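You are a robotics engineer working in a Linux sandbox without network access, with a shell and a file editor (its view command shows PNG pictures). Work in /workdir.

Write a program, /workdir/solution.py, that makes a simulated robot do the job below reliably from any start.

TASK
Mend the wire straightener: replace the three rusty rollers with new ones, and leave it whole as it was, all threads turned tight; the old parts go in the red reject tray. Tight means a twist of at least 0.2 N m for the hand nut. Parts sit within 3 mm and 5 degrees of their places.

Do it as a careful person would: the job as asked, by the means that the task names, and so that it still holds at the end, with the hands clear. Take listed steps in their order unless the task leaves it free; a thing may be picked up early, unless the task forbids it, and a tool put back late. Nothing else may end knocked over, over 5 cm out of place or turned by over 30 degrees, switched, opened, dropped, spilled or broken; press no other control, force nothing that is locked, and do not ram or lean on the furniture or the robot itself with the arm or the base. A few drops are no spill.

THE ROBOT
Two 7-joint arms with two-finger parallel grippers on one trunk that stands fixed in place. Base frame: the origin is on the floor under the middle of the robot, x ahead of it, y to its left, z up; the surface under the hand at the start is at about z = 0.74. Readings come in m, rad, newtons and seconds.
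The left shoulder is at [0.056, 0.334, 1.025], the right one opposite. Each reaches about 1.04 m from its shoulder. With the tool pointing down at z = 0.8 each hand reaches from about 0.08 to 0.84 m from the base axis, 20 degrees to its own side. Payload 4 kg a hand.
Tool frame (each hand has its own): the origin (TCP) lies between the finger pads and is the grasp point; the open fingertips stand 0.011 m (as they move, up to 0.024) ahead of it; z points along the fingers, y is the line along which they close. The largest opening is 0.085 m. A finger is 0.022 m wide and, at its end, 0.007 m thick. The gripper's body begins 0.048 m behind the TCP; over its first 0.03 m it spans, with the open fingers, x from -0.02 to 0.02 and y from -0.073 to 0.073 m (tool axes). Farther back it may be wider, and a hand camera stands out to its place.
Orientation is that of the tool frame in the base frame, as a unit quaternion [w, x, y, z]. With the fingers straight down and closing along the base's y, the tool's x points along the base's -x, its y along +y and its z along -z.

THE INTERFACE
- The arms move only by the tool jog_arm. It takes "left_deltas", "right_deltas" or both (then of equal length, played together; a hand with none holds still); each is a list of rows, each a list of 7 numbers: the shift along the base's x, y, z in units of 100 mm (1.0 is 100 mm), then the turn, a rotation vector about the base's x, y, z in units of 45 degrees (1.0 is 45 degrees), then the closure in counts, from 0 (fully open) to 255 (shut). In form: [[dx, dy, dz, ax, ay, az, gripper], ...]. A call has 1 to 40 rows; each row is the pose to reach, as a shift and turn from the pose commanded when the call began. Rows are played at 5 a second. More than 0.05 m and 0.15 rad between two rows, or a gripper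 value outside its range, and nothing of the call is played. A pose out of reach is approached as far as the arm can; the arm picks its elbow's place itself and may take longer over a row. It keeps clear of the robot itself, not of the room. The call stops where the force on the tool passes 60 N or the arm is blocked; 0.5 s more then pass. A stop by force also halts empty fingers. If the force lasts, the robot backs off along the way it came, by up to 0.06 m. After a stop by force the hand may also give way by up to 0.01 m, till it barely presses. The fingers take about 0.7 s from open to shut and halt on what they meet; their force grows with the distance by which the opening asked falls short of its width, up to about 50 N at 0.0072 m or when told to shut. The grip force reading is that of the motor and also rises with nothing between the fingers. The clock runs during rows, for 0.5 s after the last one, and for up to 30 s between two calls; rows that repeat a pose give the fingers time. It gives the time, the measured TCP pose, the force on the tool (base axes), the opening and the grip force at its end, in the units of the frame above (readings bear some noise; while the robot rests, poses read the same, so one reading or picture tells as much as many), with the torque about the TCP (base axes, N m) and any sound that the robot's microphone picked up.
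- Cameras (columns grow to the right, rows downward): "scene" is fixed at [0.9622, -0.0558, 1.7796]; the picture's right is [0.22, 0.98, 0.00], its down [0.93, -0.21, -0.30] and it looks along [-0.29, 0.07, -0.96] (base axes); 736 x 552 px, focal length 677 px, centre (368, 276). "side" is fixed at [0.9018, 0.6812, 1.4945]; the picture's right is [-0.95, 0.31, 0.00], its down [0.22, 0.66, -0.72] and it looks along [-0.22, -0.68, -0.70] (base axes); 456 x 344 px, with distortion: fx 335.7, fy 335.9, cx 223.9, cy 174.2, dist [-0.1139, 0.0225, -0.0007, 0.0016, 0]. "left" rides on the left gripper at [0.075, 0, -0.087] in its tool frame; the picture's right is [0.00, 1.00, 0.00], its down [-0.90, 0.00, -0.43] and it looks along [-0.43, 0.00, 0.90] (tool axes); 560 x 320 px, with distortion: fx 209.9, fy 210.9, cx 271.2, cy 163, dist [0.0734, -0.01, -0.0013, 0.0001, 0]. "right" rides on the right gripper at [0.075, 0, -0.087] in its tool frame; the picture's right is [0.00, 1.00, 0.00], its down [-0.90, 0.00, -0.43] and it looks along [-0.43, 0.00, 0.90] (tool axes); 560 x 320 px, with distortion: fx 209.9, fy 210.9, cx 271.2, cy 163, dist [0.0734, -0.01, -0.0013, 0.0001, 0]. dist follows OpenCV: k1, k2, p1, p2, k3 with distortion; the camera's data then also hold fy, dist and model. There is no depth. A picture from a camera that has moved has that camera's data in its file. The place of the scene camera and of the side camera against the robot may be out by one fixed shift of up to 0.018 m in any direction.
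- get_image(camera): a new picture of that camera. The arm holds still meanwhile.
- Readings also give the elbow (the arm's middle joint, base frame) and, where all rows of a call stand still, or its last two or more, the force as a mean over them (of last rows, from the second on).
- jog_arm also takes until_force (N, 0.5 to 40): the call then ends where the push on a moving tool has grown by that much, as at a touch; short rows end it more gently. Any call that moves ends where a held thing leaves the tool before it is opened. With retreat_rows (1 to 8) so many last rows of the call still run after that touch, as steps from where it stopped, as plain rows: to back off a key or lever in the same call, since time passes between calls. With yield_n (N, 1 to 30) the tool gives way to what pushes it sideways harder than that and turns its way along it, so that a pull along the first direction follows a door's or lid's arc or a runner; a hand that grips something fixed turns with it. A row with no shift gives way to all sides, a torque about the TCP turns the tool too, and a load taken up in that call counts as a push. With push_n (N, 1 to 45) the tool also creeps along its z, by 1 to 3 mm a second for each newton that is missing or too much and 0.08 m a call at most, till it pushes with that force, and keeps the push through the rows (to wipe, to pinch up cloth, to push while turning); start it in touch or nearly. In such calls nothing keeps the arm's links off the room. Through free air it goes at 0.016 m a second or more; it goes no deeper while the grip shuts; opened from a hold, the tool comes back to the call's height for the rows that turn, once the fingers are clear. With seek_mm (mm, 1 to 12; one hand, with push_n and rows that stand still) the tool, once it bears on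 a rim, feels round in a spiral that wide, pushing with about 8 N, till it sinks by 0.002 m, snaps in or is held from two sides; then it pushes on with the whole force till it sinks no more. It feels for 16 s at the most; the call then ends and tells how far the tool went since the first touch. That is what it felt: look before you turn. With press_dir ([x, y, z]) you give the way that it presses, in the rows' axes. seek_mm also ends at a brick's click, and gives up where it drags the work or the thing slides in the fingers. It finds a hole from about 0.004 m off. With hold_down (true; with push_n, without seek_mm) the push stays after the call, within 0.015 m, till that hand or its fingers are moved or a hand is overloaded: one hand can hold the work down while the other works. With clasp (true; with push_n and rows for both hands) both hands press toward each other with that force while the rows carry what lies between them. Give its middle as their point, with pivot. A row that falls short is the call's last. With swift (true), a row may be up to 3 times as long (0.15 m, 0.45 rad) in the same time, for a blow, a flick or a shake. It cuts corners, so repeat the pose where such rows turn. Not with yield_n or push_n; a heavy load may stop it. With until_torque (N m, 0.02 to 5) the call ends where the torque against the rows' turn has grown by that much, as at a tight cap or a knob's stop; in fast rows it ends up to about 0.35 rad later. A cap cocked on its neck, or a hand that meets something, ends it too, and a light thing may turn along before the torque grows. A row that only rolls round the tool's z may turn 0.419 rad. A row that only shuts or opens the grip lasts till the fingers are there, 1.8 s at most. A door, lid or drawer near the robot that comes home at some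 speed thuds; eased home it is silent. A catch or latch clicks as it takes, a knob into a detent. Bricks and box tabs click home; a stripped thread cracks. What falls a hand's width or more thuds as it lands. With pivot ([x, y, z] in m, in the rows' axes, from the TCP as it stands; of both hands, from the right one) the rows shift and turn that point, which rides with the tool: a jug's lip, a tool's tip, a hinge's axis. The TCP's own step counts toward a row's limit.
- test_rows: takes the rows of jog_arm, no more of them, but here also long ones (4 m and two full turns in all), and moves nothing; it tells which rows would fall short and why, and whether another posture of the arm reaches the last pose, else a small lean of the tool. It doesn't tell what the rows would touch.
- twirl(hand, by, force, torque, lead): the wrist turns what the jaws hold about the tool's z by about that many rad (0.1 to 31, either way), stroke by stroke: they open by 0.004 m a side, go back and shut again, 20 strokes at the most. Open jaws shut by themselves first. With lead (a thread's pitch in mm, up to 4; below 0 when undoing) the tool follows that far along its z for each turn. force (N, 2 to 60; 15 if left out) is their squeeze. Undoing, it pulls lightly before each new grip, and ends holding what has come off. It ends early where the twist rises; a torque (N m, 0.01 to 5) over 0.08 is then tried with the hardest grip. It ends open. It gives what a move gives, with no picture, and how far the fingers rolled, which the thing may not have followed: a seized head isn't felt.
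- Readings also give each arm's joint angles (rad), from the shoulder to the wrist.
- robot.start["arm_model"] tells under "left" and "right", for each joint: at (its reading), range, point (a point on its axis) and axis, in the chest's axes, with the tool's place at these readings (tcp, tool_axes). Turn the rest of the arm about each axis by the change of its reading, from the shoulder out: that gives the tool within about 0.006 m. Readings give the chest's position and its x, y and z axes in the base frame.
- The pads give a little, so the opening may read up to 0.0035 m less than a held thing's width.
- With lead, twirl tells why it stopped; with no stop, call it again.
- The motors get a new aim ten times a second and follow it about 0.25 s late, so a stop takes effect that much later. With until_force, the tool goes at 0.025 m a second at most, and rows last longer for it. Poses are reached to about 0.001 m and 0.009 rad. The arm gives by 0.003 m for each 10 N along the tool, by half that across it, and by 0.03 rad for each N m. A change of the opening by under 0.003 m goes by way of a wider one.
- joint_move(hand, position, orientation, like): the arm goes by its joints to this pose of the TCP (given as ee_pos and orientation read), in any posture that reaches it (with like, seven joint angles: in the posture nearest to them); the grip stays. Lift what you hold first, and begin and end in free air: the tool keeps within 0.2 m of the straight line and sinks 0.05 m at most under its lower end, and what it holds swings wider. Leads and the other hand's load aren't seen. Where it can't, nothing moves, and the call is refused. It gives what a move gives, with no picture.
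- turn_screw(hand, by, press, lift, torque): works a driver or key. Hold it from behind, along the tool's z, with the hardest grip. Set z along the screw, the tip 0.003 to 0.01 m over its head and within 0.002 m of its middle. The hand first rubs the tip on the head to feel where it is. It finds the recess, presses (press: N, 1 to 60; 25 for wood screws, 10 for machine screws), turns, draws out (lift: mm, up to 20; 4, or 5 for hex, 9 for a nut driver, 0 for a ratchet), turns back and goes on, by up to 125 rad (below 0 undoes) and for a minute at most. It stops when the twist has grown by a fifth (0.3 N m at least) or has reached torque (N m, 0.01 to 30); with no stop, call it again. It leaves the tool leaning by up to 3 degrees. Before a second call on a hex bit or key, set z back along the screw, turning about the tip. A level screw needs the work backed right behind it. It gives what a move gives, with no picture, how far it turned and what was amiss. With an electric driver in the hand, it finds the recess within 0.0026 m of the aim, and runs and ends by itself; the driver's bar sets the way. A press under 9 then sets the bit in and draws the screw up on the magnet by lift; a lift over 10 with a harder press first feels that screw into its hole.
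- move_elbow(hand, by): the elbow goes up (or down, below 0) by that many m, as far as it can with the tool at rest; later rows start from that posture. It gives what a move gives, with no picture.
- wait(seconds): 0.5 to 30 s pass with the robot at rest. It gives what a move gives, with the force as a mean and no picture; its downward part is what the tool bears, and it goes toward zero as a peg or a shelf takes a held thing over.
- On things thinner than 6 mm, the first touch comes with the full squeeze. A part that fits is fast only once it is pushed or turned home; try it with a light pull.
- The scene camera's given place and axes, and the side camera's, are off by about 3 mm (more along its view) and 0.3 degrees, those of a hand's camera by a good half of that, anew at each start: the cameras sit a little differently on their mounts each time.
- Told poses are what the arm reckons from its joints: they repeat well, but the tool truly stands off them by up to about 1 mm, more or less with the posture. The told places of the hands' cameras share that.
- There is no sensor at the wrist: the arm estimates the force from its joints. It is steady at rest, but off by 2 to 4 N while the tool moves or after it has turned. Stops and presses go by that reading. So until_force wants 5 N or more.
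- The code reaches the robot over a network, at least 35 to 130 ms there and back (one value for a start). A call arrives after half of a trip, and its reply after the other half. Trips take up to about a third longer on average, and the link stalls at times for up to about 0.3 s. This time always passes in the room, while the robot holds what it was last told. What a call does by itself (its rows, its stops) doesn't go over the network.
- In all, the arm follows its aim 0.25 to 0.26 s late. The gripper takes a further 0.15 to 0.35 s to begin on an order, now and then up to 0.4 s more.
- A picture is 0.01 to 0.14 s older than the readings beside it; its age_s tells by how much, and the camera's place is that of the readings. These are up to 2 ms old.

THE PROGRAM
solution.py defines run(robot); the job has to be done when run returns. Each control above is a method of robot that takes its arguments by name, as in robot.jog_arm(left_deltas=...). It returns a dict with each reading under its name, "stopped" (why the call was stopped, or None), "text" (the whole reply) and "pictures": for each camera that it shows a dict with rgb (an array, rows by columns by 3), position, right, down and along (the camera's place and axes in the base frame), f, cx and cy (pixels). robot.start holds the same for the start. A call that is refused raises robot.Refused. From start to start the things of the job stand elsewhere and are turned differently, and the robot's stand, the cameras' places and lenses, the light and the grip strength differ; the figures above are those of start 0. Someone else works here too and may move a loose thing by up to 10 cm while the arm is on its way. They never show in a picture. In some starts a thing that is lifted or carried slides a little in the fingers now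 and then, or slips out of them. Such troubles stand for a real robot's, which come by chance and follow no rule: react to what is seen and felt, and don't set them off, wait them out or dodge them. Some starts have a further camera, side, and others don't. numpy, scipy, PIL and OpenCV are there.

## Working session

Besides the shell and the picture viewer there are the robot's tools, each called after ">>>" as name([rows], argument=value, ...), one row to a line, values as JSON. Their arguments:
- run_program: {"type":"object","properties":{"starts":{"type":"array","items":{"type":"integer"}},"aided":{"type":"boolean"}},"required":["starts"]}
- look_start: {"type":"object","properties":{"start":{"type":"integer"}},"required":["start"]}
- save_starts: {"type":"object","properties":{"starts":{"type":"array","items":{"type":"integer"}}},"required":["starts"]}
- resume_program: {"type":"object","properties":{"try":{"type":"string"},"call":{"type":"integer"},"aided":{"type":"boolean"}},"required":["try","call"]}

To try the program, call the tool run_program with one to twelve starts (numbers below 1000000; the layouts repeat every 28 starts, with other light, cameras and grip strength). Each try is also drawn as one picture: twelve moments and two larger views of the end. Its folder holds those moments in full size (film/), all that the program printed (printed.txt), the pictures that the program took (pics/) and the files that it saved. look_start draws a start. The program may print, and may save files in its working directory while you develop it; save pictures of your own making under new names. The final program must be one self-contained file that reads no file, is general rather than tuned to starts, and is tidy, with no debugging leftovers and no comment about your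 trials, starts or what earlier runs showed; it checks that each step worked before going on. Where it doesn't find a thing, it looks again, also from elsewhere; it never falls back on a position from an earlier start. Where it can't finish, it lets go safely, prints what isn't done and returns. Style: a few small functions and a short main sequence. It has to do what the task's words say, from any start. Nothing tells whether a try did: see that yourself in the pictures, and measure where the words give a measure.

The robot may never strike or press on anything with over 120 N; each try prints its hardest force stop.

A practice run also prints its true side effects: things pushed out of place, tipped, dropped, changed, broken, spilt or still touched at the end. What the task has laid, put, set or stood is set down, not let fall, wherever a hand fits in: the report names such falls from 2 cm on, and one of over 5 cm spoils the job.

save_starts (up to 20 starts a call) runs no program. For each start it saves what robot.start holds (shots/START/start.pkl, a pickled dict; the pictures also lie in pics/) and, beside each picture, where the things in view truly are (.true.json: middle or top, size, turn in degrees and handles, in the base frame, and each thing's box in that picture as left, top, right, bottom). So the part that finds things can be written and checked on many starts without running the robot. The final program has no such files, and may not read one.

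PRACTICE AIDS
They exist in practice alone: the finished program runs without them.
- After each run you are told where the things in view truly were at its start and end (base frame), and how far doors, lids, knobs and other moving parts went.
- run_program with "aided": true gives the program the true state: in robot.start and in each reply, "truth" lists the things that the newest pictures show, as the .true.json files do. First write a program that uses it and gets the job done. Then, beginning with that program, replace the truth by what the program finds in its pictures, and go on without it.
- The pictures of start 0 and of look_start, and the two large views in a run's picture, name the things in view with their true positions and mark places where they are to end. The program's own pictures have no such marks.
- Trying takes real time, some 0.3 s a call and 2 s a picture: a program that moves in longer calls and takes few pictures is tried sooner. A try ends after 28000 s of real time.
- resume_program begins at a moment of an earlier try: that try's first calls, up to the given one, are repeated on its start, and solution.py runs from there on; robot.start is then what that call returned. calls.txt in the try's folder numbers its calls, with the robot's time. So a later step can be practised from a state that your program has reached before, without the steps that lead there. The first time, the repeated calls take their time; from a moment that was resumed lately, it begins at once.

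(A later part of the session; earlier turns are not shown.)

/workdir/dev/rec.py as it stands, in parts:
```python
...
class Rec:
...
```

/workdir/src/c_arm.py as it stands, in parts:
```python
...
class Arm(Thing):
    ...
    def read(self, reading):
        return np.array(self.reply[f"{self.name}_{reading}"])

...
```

```bash
cd /workdir && cat src/e_work.py
```

```text
# ---------------------------------------------------------------- handling

# How far above its seat a part first meets the pins or studs.
ENTRY = {"roller": 0.030, "rusty roller": 0.030, "long bar": 0.012, "short bar": 0.012,
         "guard": 0.016, "nut": 0.004}


def lies_clear(job, part):
    return tilt_of(part.pose) < 0.3 and gap(carried(part.pose, cloud(part.prisms)), job.lying(part)) > 0.006


def reach_for(job, part, goal, arms, leans):
    """Hover over the part and measure it, following it if it has moved. Gives arm, pose and grip."""
    for _ in range(5):
        _, arm, pose, grip = choose_grip(job, part, goal, arms, leans)
        if arm is None:
            return None, None, None
        if part.bearer or lies_clear(job, part):
            arm.opening = WIDE_OPEN
            travel(job, arm, shifted(pose, UP * HOVER))
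            stays = look(job, arm.picture(), part.bearer or part)
        else:
            stays = look_round(job, arm, part)
        if stays:
            _, arm, pose, grip = choose_grip(job, part, goal, [arm], leans)
            if arm:
                return arm, pose, grip
    raise Trouble(f"cannot get a clear view of the {part.kind}")


def seize(job, arm, part, pose, grip):
    """Come down round the part, shut the fingers and lift it clear."""
    lift = 0.02 if lies_clear(job, part) else ENTRY.get(part.kind, 0.02) + 0.015
    arm.opening = GRIPS[part.kind][1]
    travel(job, arm, shifted(pose, 0.035 * (UP - pose[2, 1] * pose[:3, 1])))
    arm.play(arm.line(arm.aim, pose, 0.005), until_force=15)
    arm.grip(0)
    part.put(pose @ inverse(grip), arm)
    part.place[1, 3] = 0
    arm.rise(lift, 0.01)


def take(job, part, goal=None, arms=None, leans=LEANS):
    """Pick the part up so that it can go to the goal, by way of the table if need be."""
    for _ in range(3):
        arm, pose, grip = reach_for(job, part, goal, arms, leans)
        direct = arm is not None and tilt_of(part.pose) < 0.1
        if arm is None:
            arm, pose, grip = reach_for(job, part, None, None, LEANS)
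        if arm is None:
            break
        seize(job, arm, part, pose, grip)
        if direct:
            return arm
        set_down(job, arm, part, near=goal)
    raise Trouble(f"no hand can take the {part.kind}")


def let_go(job, arm, part, pose, bearer):
    """Open, draw back and look. True if the part is seen where it was meant to stay."""
    part.put(pose, bearer)
    arm.grip(GRIPS[part.kind][1])
    arm.rise(HOVER)
    arm.grip(WIDE_OPEN)
    picture, meant = arm.picture(), part.place
    if bearer is not job.body:
        return align([picture], part, job.things, ON_TABLE) > WELL_SEEN or find_fallen(job, part)
    look(job, picture, job.body)
    seen = align([picture], part, job.things, ON_SEAT)
    part.place, error = meant, inverse(meant) @ part.place
    return seen > WELL_SEEN and norm(error[:3, 3]) < 0.003 and tilt_of(error) < 0.05


def carry_over(job, arm, part, places, height):
    """Carry the part to hover over the first of the places where the hand has room."""
    for place in places:
        pose = stance(job, arm, part, place, inverse(part.place), 36 if part.round else 1)[1]
        if pose is not None:
            travel(job, arm, shifted(pose, UP * height))
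            return pose @ part.place
    raise Trouble(f"no room to put the {part.kind}")


def set_down(job, arm, part, tray=None, near=None):
    """Set the held part down in the tray, or on a bare place of the table."""
    for attempt in range(5):
        notice_changes(job)
        places = tray_places(job, part) if tray else free_places(job, part, arm, inverse(part.place), near)
        place = carry_over(job, arm, part, itertools.islice(places, attempt // 2, None), 0.04 if tray else 0.02)
        picture = look_at_load(job, arm)
        if tray and not look(job, picture, tray):
            continue
        arm.play(arm.line(arm.aim, shifted(place, UP * 0.02) @ inverse(part.place), 0.02))
        if arm.lower(0.032) and part.pose[2, 3] < place[2, 3] + 0.005:
            if not let_go(job, arm, part, place, tray):
                raise Slipped(f"the {part.kind} is not where it was put")
            return
        arm.rise(0.03)
    raise Trouble(f"cannot set the {part.kind} down")


def quarter_turns(part):
    """Recast an upturned part as an upright thing to grip. Gives the poses in which to let it go."""
    if part.pose[2, 2] < -0.6:
        part.flip()
        return [frame(UP * (part.prisms[0][5] + 0.002), [0, np.pi / 2, 0]) @ frame(-part.middle)]
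    sides, upward = (1, -1) if part.kind in TWO_FACED else (1,), part.pose[2, :2] * [part.round, 1]
    centre = part.pose @ frame(part.middle, UP * np.arctan2(-upward[0], upward[1]))
    part.kind += ON_EDGE
    part.put(centre @ frame(turn=[-np.pi / 2, 0, 0]) @ frame(-part.middle), None)
    return [frame(turn=[-0.75 * side, 0, 0]) @ frame([0, -part.prisms[0][5] * side, 0]) for side in sides]


def turn_over(job, part):
    """On a bare place, stand an upside-down part on edge, or lean one on edge till it lies flat."""
    rests = quarter_turns(part)
    _, arm, pose, grip = choose_grip(job, part, leans=[0.8] if part.round else LEANS)
    if arm is None:
        raise Slipped(f"no hand can turn the {part.kind} over")
    seize(job, arm, part, pose, grip)
    places = free_places(job, part, arm, grip)
    carry_over(job, arm, part, (place @ rest for place in places for rest in rests), 0.02)
    arm.lower(0.032)
    part.put(part.pose, None)
    arm.grip(GRIPS[part.kind][1])
    arm.play(arm.line(arm.aim, arm.aim @ frame(-UP * 0.03), 0.003))
    arm.rise(HOVER)
    find_fallen(job, part)


def slide_on(job, arm, part, seat):
    """Lower the held part, which hovers over a seat of the body, onto it. True if it went home."""
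    if not look(job, look_at_load(job, arm), job.body):
        return False
    goal = job.body.pose @ seat
    arm.settle(shifted(goal, UP * (ENTRY[part.kind] + 0.004)) @ inverse(part.place))
    for feel_round in (False, False, True):
        if feel_round:
            arm.play([arm.aim] * 2, push_n=8, seek_mm=3, press_dir=[0, 0, -1])
        else:
            arm.lower(max(part.pose[2, 3] - goal[2, 3], 0) + 0.006)
        if part.pose[2, 3] < goal[2, 3] + 0.002:
            return True
    arm.rise(goal[2, 3] + HOVER - part.pose[2, 3])
    return False


def lay_aside(job, part):
    for leans in (LEANS, LEANS[2:], LEANS[4:]):
        options = [choose_grip(job, part, None, [arm], leans) for arm in job.arms]
        for _, arm, _, grip in sorted(options, key=lambda option: option[0]):
            if arm and next(free_places(job, part, arm, grip), None) is not None:
                return set_down(job, take(job, part, None, [arm], leans), part)
    raise Trouble(f"no hand can lay the {part.kind} aside")


def reject(job, part):
    goal = min(itertools.islice(tray_places(job, part), 0, 9, 3), default=None,
               key=lambda place: choose_grip(job, part, place)[0])
    set_down(job, take(job, part, goal), part, job.tray)


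def refit(job, part):
    arm = take(job, part, job.body.pose @ part.seat)
    for _ in range(3):
        place = carry_over(job, arm, part, [job.body.pose @ part.seat], ENTRY[part.kind] + 0.02)
        if slide_on(job, arm, part, inverse(job.body.pose) @ place):
            if not let_go(job, arm, part, job.body.pose @ part.seat, job.body):
                raise Slipped(f"the {part.kind} is not on its seat")
            return
    raise Trouble(f"the {part.kind} does not go onto its seat")


# ---------------------------------------------------------------- nuts

RISE_PER_RAD = 0.00125 / (2 * np.pi)
THREAD = 38.0            # rad from the seat to where the thread ends
LIGHT_GRIP = 0.023       # spins a free nut and slips on a seated one
TIGHT = 0.5              # N m


class Turner:
    """Turns a nut about its stud in strokes, with the hand leaning where its reach calls for it."""

    def __init__(self, job, nut):
        self.job, self.nut, self.height = job, nut, 0.0
        plans = []
        for self.lean, self.arm in itertools.product(LEANS[:6], job.arms):
            for free, rolls in itertools.groupby(np.linspace(-2.8, 2.8, 57), self.has_room):
                rolls = list(rolls)
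                if free and len(rolls) > 8:
                    worth = rolls[-1] - rolls[0] - self.lean - self.arm.stretch(self.pose(rolls[0]))
                    plans.append((worth, self.lean, self.arm, rolls[0], rolls[-1]))
        if not plans:
            raise Trouble("no hand can turn the nut")
        _, self.lean, self.arm, self.low, self.high = max(plans, key=lambda plan: plan[0])
        self.roll = (self.low + self.high) / 2

    def place(self, roll):
        stud = self.job.body.pose @ self.nut.seat
        return frame(stud[:3, 3] + UP * self.height, UP * (self.arm.bearing(stud) + roll))

    def pose(self, roll):
        in_hand = self.nut.bearer is self.arm
        return self.place(roll) @ (inverse(self.nut.place) if in_hand else hold(self.nut, self.lean))

    def has_room(self, roll):
        pose = self.pose(roll)
        return (workable(self.arm, pose) and self.arm.reaches(pose, 0.715)
                and hand_gap(self.job, self.nut, pose) > 0.0015)

    def turn(self, roll, opening):
        """Set the fingers and swing to that roll, following the thread if they hold the nut."""
        if opening != self.arm.opening:
            self.arm.grip(opening)
        poses = [] if np.allclose(self.arm.aim, self.pose(self.roll)) else [self.pose(self.roll)]
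        count = int(abs(roll - self.roll) / (0.14 if self.lean else 0.4)) + 1
        for step in np.linspace(self.roll, roll, count + 1)[1:]:
            if opening <= LIGHT_GRIP:
                self.height = np.clip(self.height + (step - self.roll) * RISE_PER_RAD, 0, 0.009)
            self.roll = step
            poses.append(self.pose(step))
        stopped = self.arm.play(poses)
        if self.arm.read("gripper_width") < np.clip(opening, 0.02, LIGHT_GRIP) + 0.0007:
            raise Slipped("the nut is not in the fingers")
        if stopped:
            raise Trouble(f"the nut could not be turned ({stopped})")

    def comes_off(self):
        """Pull lightly. A nut that is still on its thread holds the hand down."""
        for _ in range(3):
            height = self.arm.pose[2, 3]
            self.arm.rise(0.006)
            if self.arm.pose[2, 3] < height + 0.0015:
                self.arm.play([self.pose(self.roll)])
                return False
        return True

    def twists(self, steps, opening):
        for _ in range(steps):
            self.turn(self.roll - 0.06, opening)
            yield self.arm.read("ft_torque")[2]

    def tighten(self):
        """Turn on in small steps with a firm grip. True once the twist has risen to TIGHT."""
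        self.turn(min(self.high, self.low + 1.3), GRIPS["nut"][1])
        idle, felt = np.mean(list(self.twists(5, GRIPS["nut"][1]))[1:]), []
        for twist in self.twists(int((self.roll - self.low) / 0.06), 0):
            felt.append(twist - idle)
            if len(felt) > 5 and np.mean(felt[-3:]) > TIGHT:
                return True
        return False


def on_stud(job, nut):
    return norm((nut.pose - job.body.pose @ nut.seat)[:2, 3]) < 0.006


def unscrew(job, nut):
    if not on_stud(job, nut):
        return lay_aside(job, nut)
    nut.put(job.body.pose @ nut.seat, job.body)
    turner = Turner(job, nut)
    arm, opening = turner.arm, GRIPS["nut"][1]
    arm.opening = WIDE_OPEN
    travel(job, arm, shifted(turner.pose(turner.roll), UP * HOVER))
    if not look(job, arm.picture(), job.body):
        raise Trouble("the straightener has moved")
    arm.opening = opening
    arm.play(arm.line(arm.aim, turner.pose(turner.roll), 0.005), until_force=15)
    for _ in range(int(1.5 * THREAD / (turner.high - turner.low)) + 1):
        turner.turn(turner.low, opening)
        turner.turn(turner.high, 0)
        if turner.height > 0.85 * THREAD * RISE_PER_RAD and turner.comes_off():
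            nut.put(arm.pose @ inverse(hold(nut, turner.lean)), arm)
            return set_down(job, arm, nut)
    raise Trouble("the nut does not come off")


def start_thread(job, nut, turner):
    """Set the nut on its stud and turn it, without letting go, till the thread holds it."""
    middle = turner.roll
    arm = take(job, nut, turner.place(middle), [turner.arm], [turner.lean])
    for _ in range(4):
        turner.roll, turner.height = middle, THREAD * RISE_PER_RAD
        travel(job, arm, shifted(turner.pose(middle), UP * 0.025))
        if slide_on(job, arm, nut, inverse(job.body.pose) @ turner.place(middle)):
            nut.put(turner.place(middle), arm)
            turner.turn(max(turner.low, middle - 1.2), 0)
            if not turner.comes_off():
                return nut.put(job.body.pose @ nut.seat, job.body)
    raise Trouble("the nut does not go onto its stud")


def screw_on(job, nut):
    if on_stud(job, nut):
        unscrew(job, nut)
    turner = Turner(job, nut)
    arm, opening = turner.arm, GRIPS["nut"][1]
    start_thread(job, nut, turner)
    for _ in range(int(1.5 * THREAD / (turner.high - turner.low)) + 1):
        turner.turn(turner.high, opening)
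        turner.turn(turner.low, LIGHT_GRIP)
        if turner.height == 0 and turner.tighten():
            if let_go(job, arm, nut, nut.pose, job.body):
                return
            break
    raise Trouble("the nut does not go tight on its seat")


# ---------------------------------------------------------------- the job

def empty_hands(job):
    """Set down whatever is held, and draw the open hands back."""
    for arm in job.arms:
        if arm.load:
            set_down(job, arm, arm.load)
        elif arm.opening < WIDE_OPEN:
            arm.grip(min(max(arm.opening, arm.read("gripper_width") + 0.008), WIDE_OPEN))
            arm.rise(np.clip(TABLE + 0.14 - arm.pose[2, 3], 0, 0.03))


def persist(step, job, part):
    """Do a step, and do it anew if it did not work out or the part left the fingers."""
    failure = None
    for _ in range(6):
        try:
            empty_hands(job)
            if isinstance(failure, Slipped) or part.kind.endswith(ON_EDGE):
                find_fallen(job, part)
            for _ in range(3):
                if part.pose[2, 2] < 0.6 and part is not job.guard:
                    turn_over(job, part)
            notice_changes(job)
            return step(job, part)
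        except Trouble as trouble:
            failure = trouble
    raise failure


def take_apart(job):
    for nut in job.nuts:
        persist(unscrew, job, nut)
    for part in [job.guard] + job.bars:
        persist(lay_aside, job, part)


def discard(job, old):
    """Put an old roller in the tray. One that lies there beyond the fingers' reach may stay."""
    try:
        persist(reject, job, old)
    except Trouble:
        if old.bearer in job.arms or np.any(abs(inverse(job.tray.pose) @ old.pose)[:3, 3] > (0.09, 0.055, 0.04)):
            raise


def swap_rollers(job):
    """The rusty rollers come out easiest first; their seats are filled in the opposite order."""
    rusty, spares, seats = rusty_rollers(job), list(job.spares), []
    while rusty:
        rusty.sort(key=lambda old: -choose_grip(job, old)[0])
        seats.append(rusty[-1].seat)
        discard(job, rusty.pop())
    for seat in reversed(seats):
        spares.sort(key=lambda new: -choose_grip(job, new, job.body.pose @ seat)[0])
        spares[-1].seat = seat
        persist(refit, job, spares.pop())


def put_together(job):
    for part in job.bars + [job.guard]:
        persist(refit, job, part)
    for nut in job.nuts:
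        persist(screw_on, job, nut)


def give_up(job):
    """Let go of anything held, low over whatever bears it, and take the hands away."""
    with contextlib.suppress(Trouble, job.robot.Refused):
        empty_hands(job)
    with contextlib.suppress(Trouble, job.robot.Refused):
        for arm in job.arms:
            if arm.load:
                arm.lower(arm.load.pose[2, 3] - TABLE + 0.01)
                let_go(job, arm, arm.load, arm.load.pose, None)
        go_home(job)


def run(robot):
    job = Job(robot)
    steps = [unfold, survey, take_apart, swap_rollers, put_together, go_home]
    for done, step in enumerate(steps):
        try:
            step(job)
        except (Trouble, robot.Refused) as trouble:
            give_up(job)
            print(f"Stopped: {trouble}. Not done:", ", ".join(s.__name__ for s in steps[done:]))
            return
    print("The rollers are replaced and the straightener is whole and tight.")
```

```bash
cd /workdir && cat dev/slides.py dev/rec.py; cat dev/harness.py; cat dev/build.py
```

```text
exec(open('dev/rec.py').read())
for R in recs(sys.argv[1]):
    prev={};last=None;ev=[]
    for n,(name,k,r) in enumerate(R.calls):
        if not r or not r.get('truth') or 'left_ee_pos' not in r:continue
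        P={}
        for h in('left','right'):
            P[h]=frame(r[h+'_ee_pos'],Rotation.from_quat(np.roll(r[h+'_orientation'],-1)).as_rotvec())
            held=[t for t in r['truth'] if norm(np.array(t['centre'])-carried(P[h],UP*.015))<.02 and r[h+'_gripper_force']>20 and r[h+'_gripper_width']>.005]
            if held:
                l=carried(inverse(P[h]),np.array(held[0]['centre']))
                if h in prev and norm(l-prev[h])>.0022:ev.append(f"slide {n+1} {held[0]['name']} {((l-prev[h])*1000).round(1)} tilt {held[0]['tilt']}")
                prev[h]=l
            else:prev.pop(h,None)
        if last:
            for t in r['truth']:
                same=[u for u in last if u['name']==t['name']];now=[u for u in r['truth'] if u['name']==t['name']]
                if len(same)==len(now):
                    d=min(norm(np.subtract(t['centre'],u['centre'])) for u in same)
                    if d>.006 and min(norm(t['centre']-p[:3,3]) for p in P.values())>.04:ev.append(f"moved {n+1} {t['name']} {d*1000:.0f} -> {t['centre']} tilt {t['tilt']}")
        last=r['truth']
    print(R.name,*ev[:8],sep='\n    ')
# offline access to recorded runs: R=Rec('008_start8'); job,pics,thing=R.al(k)
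import pickle,glob,time,json,sys,re
for f in sorted(glob.glob('src/*.py'))+['dev/viz.py']:exec(compile(open(f).read(),f,'exec'))
_h=open('dev/harness.py').read();exec(_h[_h.index('def _restore'):_h.index('_align=align')])
np.set_printoptions(precision=2,suppress=True,linewidth=200)
def unpack(v):return dict(v,rgb=cv2.imdecode(np.frombuffer(v['rgb'],np.uint8),1))
class Rec:
    def __init__(s,name):
        s.name=name;s.d=pickle.load(open(f'runs/{name}/rec.pkl','rb'));s.start=s.d['start'];s.A=s.d['al'];s.calls=s.d['calls']
    def job(s,st):
        j=Job(s);_restore(j,st);j.bare=s.d['states'][list(s.d['states'])[-1]]['bare'];return j
    def pic(s,j,n):
        (cam,v),=s.calls[n][2]['pictures'].items()
        return Picture(unpack(v),{'left':j.arms[0].mount,'right':j.arms[1].mount,'scene':j.scene_mount}[cam],s.hands(n))
    def hands(s,n):
        j=Job(s);r=next(c[2] for c in s.calls[n::-1]+[(0,0,s.start)] if c[2] and 'left_ee_pos' in c[2])
        for a in j.arms:a.note(r)
        return j.arms
    def al(s,k):
        a=s.A[k];j=s.job(a['st']);s.truth=s.calls[a['pics'][-1]][2].get('truth');return j,[s.pic(j,n) for n in a['pics']],j.things[a['thing']]
    def kind(s,k):return s.A[k]['st']['things'][s.A[k]['thing']][0]
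def recs(pat):return [Rec(d.split('/')[1]) for d in sorted(glob.glob(f'runs/{pat}/rec.pkl'))]

# ================= development harness (not part of the final program)
import pickle as _pk,time as _tm,sys as _sys,traceback as _tb,base64 as _b64,zlib as _zl
np.set_printoptions(precision=1,suppress=True,linewidth=200)
_LOG=open('log.txt','w');_T0=_tm.time();_REC={'calls':[],'al':[],'states':{}};_H={'truth':None,'n':0,'clock':0,'job':None}
def _log(*a):print(*a,file=_LOG,flush=True)
def _pack(r):
    r=dict(r);r['pictures']={k:dict(v,rgb=cv2.imencode('.png',np.uint8(v['rgb']))[1].tobytes()) for k,v in (r.get('pictures') or {}).items()};return r
def _who(skip=2):
    f=_sys._getframe(skip);o=[]
    while f and len(o)<3:
        n=f.f_code.co_name
        if n not in('run','persist','play','call','picture','<genexpr>','<listcomp>','wrap') and n[0]!='_':o.append(n)
        f=f.f_back
    return '<'.join(o)
class _Proxy:
    def __init__(s,r):
        s.r=r;s.start=r.start;s.Refused=r.Refused;_REC['start']=_pack(r.start);_H['truth']=r.start.get('truth')
    def __getattr__(s,name):
        def call(**k):
            _H['n']+=1
            try:r=getattr(s.r,name)(**k)
            except s.r.Refused as e:_log(_H['n'],name,'REFUSED',e);_REC['calls'].append((name,k,None));raise
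            for v in (r.get('pictures') or {}).values():v['n']=len(_REC['calls'])
            _REC['calls'].append((name,k,_pack(r)));_H['clock']=r.get('clock',_H['clock'])
            if r.get('truth'):_H['truth']=r['truth']
            h=k.get('hand') or k.get('camera') or ('left' if 'left_deltas' in k else 'right')
            o={a:b for a,b in k.items() if a not in('left_deltas','right_deltas','hand','camera','position','orientation','like')}
            t='%d t%.0f r%.0f %s %s'%(_H['n'],_H['clock'],_tm.time()-_T0,h[0].upper(),_who())
            if name=='get_image':_log(t,'PIC')
            else:_log(t,'n%d'%len(k.get(h+'_deltas',[])),o or '',np.array(r[h+'_ee_pos'])*1000,'w%.1f'%(r[h+'_gripper_width']*1000),'F',np.array(r[h+'_force']),'Tz %.2f'%r[h+'_ft_torque'][2],('STOP '+r['stopped'][:110]) if r['stopped'] else '',*['SOUND '+l for l in r['text'].split('\n') if 'sound' in l.lower() or 'heard' in l.lower()])
            return r
        return call
def _state(job):
    T=job.things
    return dict(things=[(t.kind,t.place.copy(),T.index(t.bearer) if t.bearer else None,t.seat.copy()) for t in T],mounts=[a.mount.copy() for a in job.arms]+[job.scene_mount.copy()],
      arms=[(a.aim.copy(),a.opening,float(a.read('gripper_width'))) for a in job.arms],n=_H['n'])
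def _restore(job,st):
    for t,(k,p,b,s) in zip(job.things,st['things']):t.kind,t.place,t.bearer,t.seat=k,p.copy(),None if b is None else job.things[b],s.copy()
    for m,v in zip([a.mount for a in job.arms]+[job.scene_mount],st['mounts']):m[:]=v
    for a,(aim,op,w) in zip(job.arms,st['arms']):a.aim,a.opening=aim.copy(),op;a.reply=dict(a.reply,**{a.name+'_gripper_width':w})
_NAMES={'body':('straightener body',.0355),'roller':('grooved roller',.009),'rusty roller':('rusty roller',.009),'long bar':('long keeper bar',.006),'short bar':('short keeper bar',.006),'guard':('roller guard',.0145),'nut':('hand nut',.008)}
def _err(thing,truth):
    if not truth or thing.kind not in _NAMES:return None
    nm,h=_NAMES[thing.kind];c=carried(thing.pose,UP*h);C=[t for t in truth if t['name']==nm]
    if not C:return None
    t=min(C,key=lambda t:norm(c-t['centre']));yaw=np.degrees(np.arctan2(thing.pose[1,0],thing.pose[0,0]))
    return np.array([*(c-t['centre'])*1000,0 if thing.round else (yaw-t['yaw']+90)%180-90,np.degrees(tilt_of(thing.pose)),t['tilt']])
_align=align
def align(pictures,thing,things,spread,*a,**k):
    job=_H['job'];st=_state(job);P=thing.pose;t=_tm.process_time();q=_align(pictures,thing,things,spread,*a,**k)
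    truth=_REC['calls'][pictures[-1].data['n']][2].get('truth');e=_err(thing,truth);d=inverse(P)@thing.pose
    _REC['al'].append(dict(st=st,pics=[p.data['n'] for p in pictures],thing=job.things.index(thing),spread=spread,a=a,q=q,pose=thing.pose,who=_who()))
    _log('    align#%d'%(len(_REC['al'])-1),_who(),thing.kind,'q%.2f'%q,'moved',d[:3,3]*1000,np.degrees(turn_of(d)),'err',e,'cpu %.1f'%(_tm.process_time()-t),*([pictures[0].mount*1000] if a else []))
    if _FALLBACK and e is not None and pictures[0].mount is not job.scene_mount and 'calibrate' not in _who() and norm(e[:3])<30:
        if (norm(e[:2])>3 or abs(e[2])>4 or abs(e[3])>2.5) and e[5]<3:
            _log('    FALLBACK');p=levelled(thing.pose)@frame(turn=-UP*np.radians(e[3]));h=_NAMES[thing.kind][1]
            p[:3,3]=carried(thing.pose,UP*h)-e[:3]/1000-UP*h;thing.put(p,thing.bearer);return .9
    return q
_spot=spot
def spot(job,picture,thing,*a,**k):
    r=_spot(job,picture,thing,*a,**k);_log('    spot',thing.kind,r,thing.pose[:3,3]*1000,'err',_err(thing,_H['truth']));return r
def _save():_pk.dump(_REC,open('rec.pkl','wb'))
_persist=persist
def persist(step,job,part):
    _H['k']=_H.get('k',0)+1
    if _STOP_AFTER and _H['k']>_STOP_AFTER:raise SystemExit
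    _REC['states'][_H['n']]=dict(_state(job),bare=job.bare);_save()
    _log('== STEP',step.__name__,part.kind,job.things.index(part),'call',_H['n']);return _persist(step,job,part)
_eh=empty_hands
def empty_hands(j):
    f=_sys._getframe(1).f_locals.get('failure')
    if f:_log('== RETRY STEP',repr(f));_save()
    _eh(j)
_Job=Job
class Job(_Job):
    def __init__(s,r):_H['job']=s;_Job.__init__(s,r)
_run=run
def run(robot):
    try:
        if _RESUME:
            job=Job(_Proxy(robot));st=_pk.loads(_zl.decompress(_b64.b64decode(_RESUME[0])));_restore(job,st);job.bare=st['bare'];_H['n']=st['n']
            exec(_RESUME[1],globals(),{'job':job,'T':job.things})
        else:_run(_Proxy(robot))
    except SystemExit:pass
    except Exception:_log(_tb.format_exc());print(_tb.format_exc()[-300:])
    _REC['states']['end']=dict(_state(_H['job']),bare=_H['job'].bare);_save();_log('END real %.0f'%(_tm.time()-_T0))
import sys,glob,pickle,zlib,base64,argparse
ap=argparse.ArgumentParser();ap.add_argument('--fallback',type=int,default=0);ap.add_argument('--stop',type=int,default=0);ap.add_argument('--final',action='store_true');ap.add_argument('--resume',nargs=3);ap.add_argument('--extra');a=ap.parse_args()
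s='\n\n\n'.join(open(f).read().strip('\n') for f in sorted(glob.glob('/workdir/src/*.py')))+'\n'
if not a.final:
    r=None
    if a.resume:
        S=pickle.load(open(glob.glob(f'/workdir/runs/{a.resume[0]}/rec.pkl')[0],'rb'))['states'];st=S[a.resume[1] if a.resume[1]=='end' else int(a.resume[1])]
        r=(base64.b64encode(zlib.compress(pickle.dumps(st))).decode(),a.resume[2])
    s+=open('/workdir/dev/harness.py').read()+f'_FALLBACK={a.fallback};_STOP_AFTER={a.stop};_RESUME={r!r}\n'+(open(a.extra).read() if a.extra else '')
compile(s,'s','exec');open('/workdir/solution.py','w').write(s)
```

```bash
cd /workdir && for s in 69 74 81 82; do echo "--- $s"; grep -n -B6 -A3 RETRY runs/016_start$s/log.txt | cut -c1-170; done; ls runs/016_start82
```

```text
--- 69
550-393 t912 r2216 L reach_for<take<start_thread PIC
551-    align#128 look<reach_for<take nut q0.84 moved [-0.3 -0.1  0.1] [-0.  0. -0.] err [0.1 1.1 0.1 0.  0.  0. ] cpu 0.0
552-394 t914 r2218 L travel<seize<take n2  [710.6 149.7 801.2] w37.0 F [-0.7 -0.3 -2.3] Tz -0.13 
553-395 t916 r2220 L seize<take<start_thread n7 {'until_force': 15} [709.9 149.4 765.3] w37.0 F [-0.8  2.1  0.4] Tz 0.05 
554-396 t918 r2221 L grip<seize<take n1  [710.9 149.9 765.9] w0.0 F [0.4 0.1 0.8] Tz 0.00 
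555-397 t919 r2222 L rise<seize<take n3  [710.5 149.7 786.3] w0.0 F [0.7 0.8 0.9] Tz -0.07 
556:== RETRY STEP Slipped('a part slipped from the fingers')
557-398 t921 r2224 L grip<empty_hands<empty_hands n1  [710.5 149.6 786.2] w7.9 F [1.4 1.7 0.6] Tz -0.07 
558-399 t922 r2226 L rise<empty_hands<empty_hands n3  [710.1 149.4 816.4] w7.9 F [-1.   0.8 -0.6] Tz 0.05 
559-400 t926 r2229 L travel<go_home<find_fallen n13  [ 549.8  500.  1099.6] w7.9 F [ 0.2  0.6 -1.3] Tz -0.02 
--- 74
154-102 t294 r730 L turn<unscrew<take_apart n14  [694.6  85.1 835.2] w26.4 F [-0.4 -1.4  0.8] Tz -0.08 
155-103 t295 r733 L rise<comes_off<unscrew n1  [694.2  85.  841. ] w26.4 F [-1.3 -2.2  0.4] Tz -0.04 
156-104 t296 r734 L rise<comes_off<unscrew n1  [694.2  85.4 846.7] w26.4 F [-1.6 -1.9 -0.7] Tz -0.04 
157-105 t296 r735 L rise<comes_off<unscrew n1  [694.2  85.4 852.7] w26.4 F [-0.7 -2.3 -0.4] Tz -0.12 
158-106 t296 r736 S notice_changes<set_down<unscrew PIC
159-107 t306 r749 L travel<carry_over<set_down n29  [559.9 -90.7 786.5] w0.0 F [-0.2 -0.6 -0.9] Tz -0.18 
160:== RETRY STEP Slipped('a part slipped from the fingers')
161-108 t307 r750 L grip<empty_hands<empty_hands n1  [559.9 -90.4 786.4] w8.0 F [-0.3  0.  -0.8] Tz -0.16 
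162-109 t308 r751 L rise<empty_hands<empty_hands n3  [559.9 -89.6 816.7] w8.0 F [-2.3 -1.  -0.6] Tz -0.29 
163-110 t312 r755 L travel<go_home<find_fallen n18  [ 549.9  499.9 1100.4] w8.0 F [-1.9 -0.4 -1.9] Tz -0.08 
--- 81
215-149 t376 r883 L reach_for<take<lay_aside PIC
216-    align#53 look<reach_for<take body q0.89 moved [-0.3 -0.2  0.1] [-0.  0. -0.] err [ 0.   0.7  0.6 -0.5  0.   0. ] cpu 0.5
217-150 t378 r888 L travel<seize<take n2  [635.6  78.3 844. ] w31.2 F [ 1.  -0.7  0.7] Tz -0.11 
218-151 t380 r890 L seize<take<lay_aside n7 {'until_force': 15} [635.9  78.4 808.6] w31.2 F [ 0.7  0.7 -0.6] Tz 0.11 
219-152 t382 r893 L grip<seize<take n1  [635.9  78.4 808.6] w20.0 F [ 0.2  1.1 -0.3] Tz -0.01 
220-153 t383 r896 L rise<seize<take n3  [635.3  77.7 836.3] w0.0 F [-2.  -0.2 -1.1] Tz 0.07 
221:== RETRY STEP Slipped('a part slipped from the fingers')
222-154 t384 r897 L grip<empty_hands<empty_hands n1  [635.3  78.6 836.2] w7.9 F [-0.8 -0.1  0.6] Tz 0.12 
223-155 t385 r898 L rise<empty_hands<empty_hands n3  [635.4  78.1 866.2] w7.9 F [-0.3 -0.1  0.1] Tz 0.17 
224-156 t389 r902 L travel<go_home<find_fallen n14  [ 549.5  500.2 1100.2] w7.9 F [-2.5  1.7  0.4] Tz 0.39 
--- 82
291-206 t536 r1395 R reach_for<take<reject PIC
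292-    align#68 look<reach_for<take body q0.91 moved [3.4 1.6 0. ] [-0.1 -0.1  0.1] err [0.1 2.1 0.5 0.2 0.1 0. ] cpu 0.4
293-207 t539 r1402 R travel<seize<take n2  [ 726.4 -122.1  824.7] w53.2 F [0.8 0.  0.5] Tz -0.06 
294-208 t541 r1404 R seize<take<reject n7 {'until_force': 15} [ 726.2 -122.   789.7] w53.2 F [-1.7  0.3  1.7] Tz -0.03 
295-209 t543 r1407 R grip<seize<take n1  [ 726.3 -122.1  790.1] w43.2 F [-1.8  0.   1.1] Tz -0.10 
296-210 t544 r1410 R rise<seize<take n5  [ 726.3 -122.5  835.8] w37.2 F [-0.5  0.4 -1.1] Tz -0.13 
297:== RETRY STEP Slipped('a part slipped from the fingers')
298-211 t546 r1412 R grip<empty_hands<empty_hands n1  [ 726.6 -122.6  834.7] w44.8 F [-0.7  0.9 -0.4] Tz -0.01 
299-212 t547 r1413 R rise<empty_hands<empty_hands n3  [ 726.3 -122.1  865. ] w44.8 F [-3.   0.3  0.5] Tz -0.22 
300-213 t550 r1417 R travel<go_home<find_fallen n13  [ 550.3 -500.9 1099.9] w44.8 F [-0.3 -0.3 -1.3] Tz 0.06 
--
370-    align#86 look_round<reach_for<take board q0.82 moved [ 0.5 -0.2 -0.4] [-0.   0.1 -0.1] err None cpu 0.2
371-    align#87 look_round<reach_for<take roller q0.87 moved [0.5 2.7 9.5] [ 0.4 -1.6 -0. ] err [ 0.1  1.2 -0.6  0.   1.7  0. ] cpu 0.2
372-264 t672 r1647 R travel<seize<take n15  [ 646.9 -271.   808.4] w53.2 F [-0.6 -2.   0.3] Tz -0.17 
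373-265 t674 r1648 R seize<take<refit n7 {'until_force': 15} [ 647.  -271.5  772.7] w53.2 F [ 0.9  1.6 -0.3] Tz 0.16 
374-266 t676 r1650 R grip<seize<take n1  [ 647.2 -271.5  773.2] w44.0 F [ 0.9  1.8 -0.4] Tz 0.14 
375-267 t678 r1652 R rise<seize<take n5  [ 647.3 -271.4  818.6] w0.0 F [ 1.3  2.3 -1.6] Tz -0.02 STOP stopped in row 5 (right hand): the held thing left the tool; the com
376:== RETRY STEP Slipped('a part slipped from the fingers')
377-268 t679 r1653 R grip<empty_hands<empty_hands n1  [ 647.3 -271.3  818.6] w8.0 F [ 1.3  2.3 -1.7] Tz 0.02 
378-269 t680 r1655 R rise<empty_hands<empty_hands n3  [ 647.1 -271.2  848.2] w8.0 F [ 0.5  3.5 -1.5] Tz -0.03 
379-270 t684 r1658 R travel<go_home<find_fallen n10  [ 550.3 -499.7 1098.8] w8.0 F [0.5 2.9 0.4] Tz -0.12 
calls.txt
film
film.png
log.txt
pics
printed.txt
rec.pkl
solution.py
```

```bash
cd /workdir && sed -i "s/for t in r\['truth'\] if norm(np.array(t\['centre'\])/for t in r['truth'] if 'centre' in t and norm(np.array(t['centre'])/" dev/slides.py && sed -i "s/        P={}$/        P={};r['truth']=[t for t in r['truth'] if 'centre' in t]/" dev/slides.py && python3 dev/slides.py '016_*' | cut -c1-150; cat > t.py <<'E'
exec(open('dev/rec.py').read())
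R=Rec('016_start82')
for n in range(207,214):
    name,k,r=R.calls[n]
    print(n+1,r['right_gripper_width'],r['right_gripper_force'],[ (t['centre'],t['tilt']) for t in r.get('truth',[]) if t['name']=='rusty roller'], r['stopped'])
E
python3 t.py
```

```text
016_start59
    slide 302 roller guard [-1.   0.1  3.2] tilt 0
016_start62
    moved 312 hand nut 79 -> [0.691, -0.304, 0.748] tilt 0
    moved 314 hand nut 10 -> [0.7, -0.309, 0.748] tilt 0
016_start63
016_start66
    slide 124 roller guard [2.3 0.2 0.6] tilt 0
    slide 306 roller guard [ 2.5 -0.2  0.3] tilt 0
016_start67
016_start69
    moved 394 hand nut 97 -> [0.773, 0.075, 0.748] tilt 0
016_start71
    slide 139 long keeper bar [-1.6 -0.1  2. ] tilt 0
016_start74
016_start79
016_start80
016_start81
016_start82
    slide 107 hand nut [-2.1 -0.2 -0.8] tilt 0
208 0.0532 0.1 [([0.733, -0.12, 0.773], 0), ([0.621, 0.25, 0.753], 0), ([0.675, 0.254, 0.753], 0)] None
209 0.0432 35.3 [([0.733, -0.12, 0.773], 0), ([0.621, 0.25, 0.753], 0), ([0.675, 0.254, 0.753], 0)] None
210 0.0372 2.0 [([0.733, -0.12, 0.773], 0), ([0.621, 0.25, 0.753], 0), ([0.675, 0.254, 0.753], 0)] None
211 0.0448 0.0 [([0.733, -0.12, 0.773], 0), ([0.621, 0.25, 0.753], 0), ([0.675, 0.254, 0.753], 0)] None
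212 0.0448 0.1 [([0.733, -0.12, 0.773], 0), ([0.621, 0.25, 0.753], 0), ([0.675, 0.254, 0.753], 0)] None
213 0.0448 0.2 [([0.733, -0.12, 0.773], 0), ([0.621, 0.25, 0.753], 0), ([0.675, 0.254, 0.753], 0)] NoneTraceback (most recent call last):
  File "/workdir/t.py", line 5, in <module>
    print(n+1,r['right_gripper_width'],r['right_gripper_force'],[ (t['centre'],t['tilt']) for t in r.get('truth',[]) if t['name']=='rusty roller'], r['stopped'])
              ~^^^^^^^^^^^^^^^^^^^^^^^
KeyError: 'right_gripper_width'
```

```bash
cd /workdir && cp -r src dev/src_016 && awk 'length>110{print FILENAME": "FNR": "length}' src/*.py; awk 'length>100' src/*.py | wc -l; python3 -m pyflakes --version; python3 -m pycodestyle --version; cat dev/sub.py
```

```text
src/b_see.py: 79: 111
src/b_see.py: 219: 111
src/b_see.py: 230: 114
src/b_see.py: 240: 113
src/b_see.py: 262: 112
src/b_see.py: 264: 112
src/b_see.py: 276: 117
src/c_arm.py: 201: 111
src/d_find.py: 189: 111
src/e_work.py: 89: 112
src/e_work.py: 353: 113
53
def sub(p,*pairs):
    s=open(p).read()
    for a,b in pairs:
        if isinstance(a,tuple):
            i=s.index(a[0]);k=s.index(a[1],i) if a[1] else len(s);s=s[:i]+b+s[k:]
        else:
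            assert s.count(a)==1,(p,a,s.count(a));s=s.replace(a,b)
    open(p,'w').write(s)
A,B,C,D,E=['/workdir/src/'+n+'.py' for n in ('a_model','b_see','c_arm','d_find','e_work')]
python3.13: No module named pyflakes
python3.13: No module named pycodestyle
```

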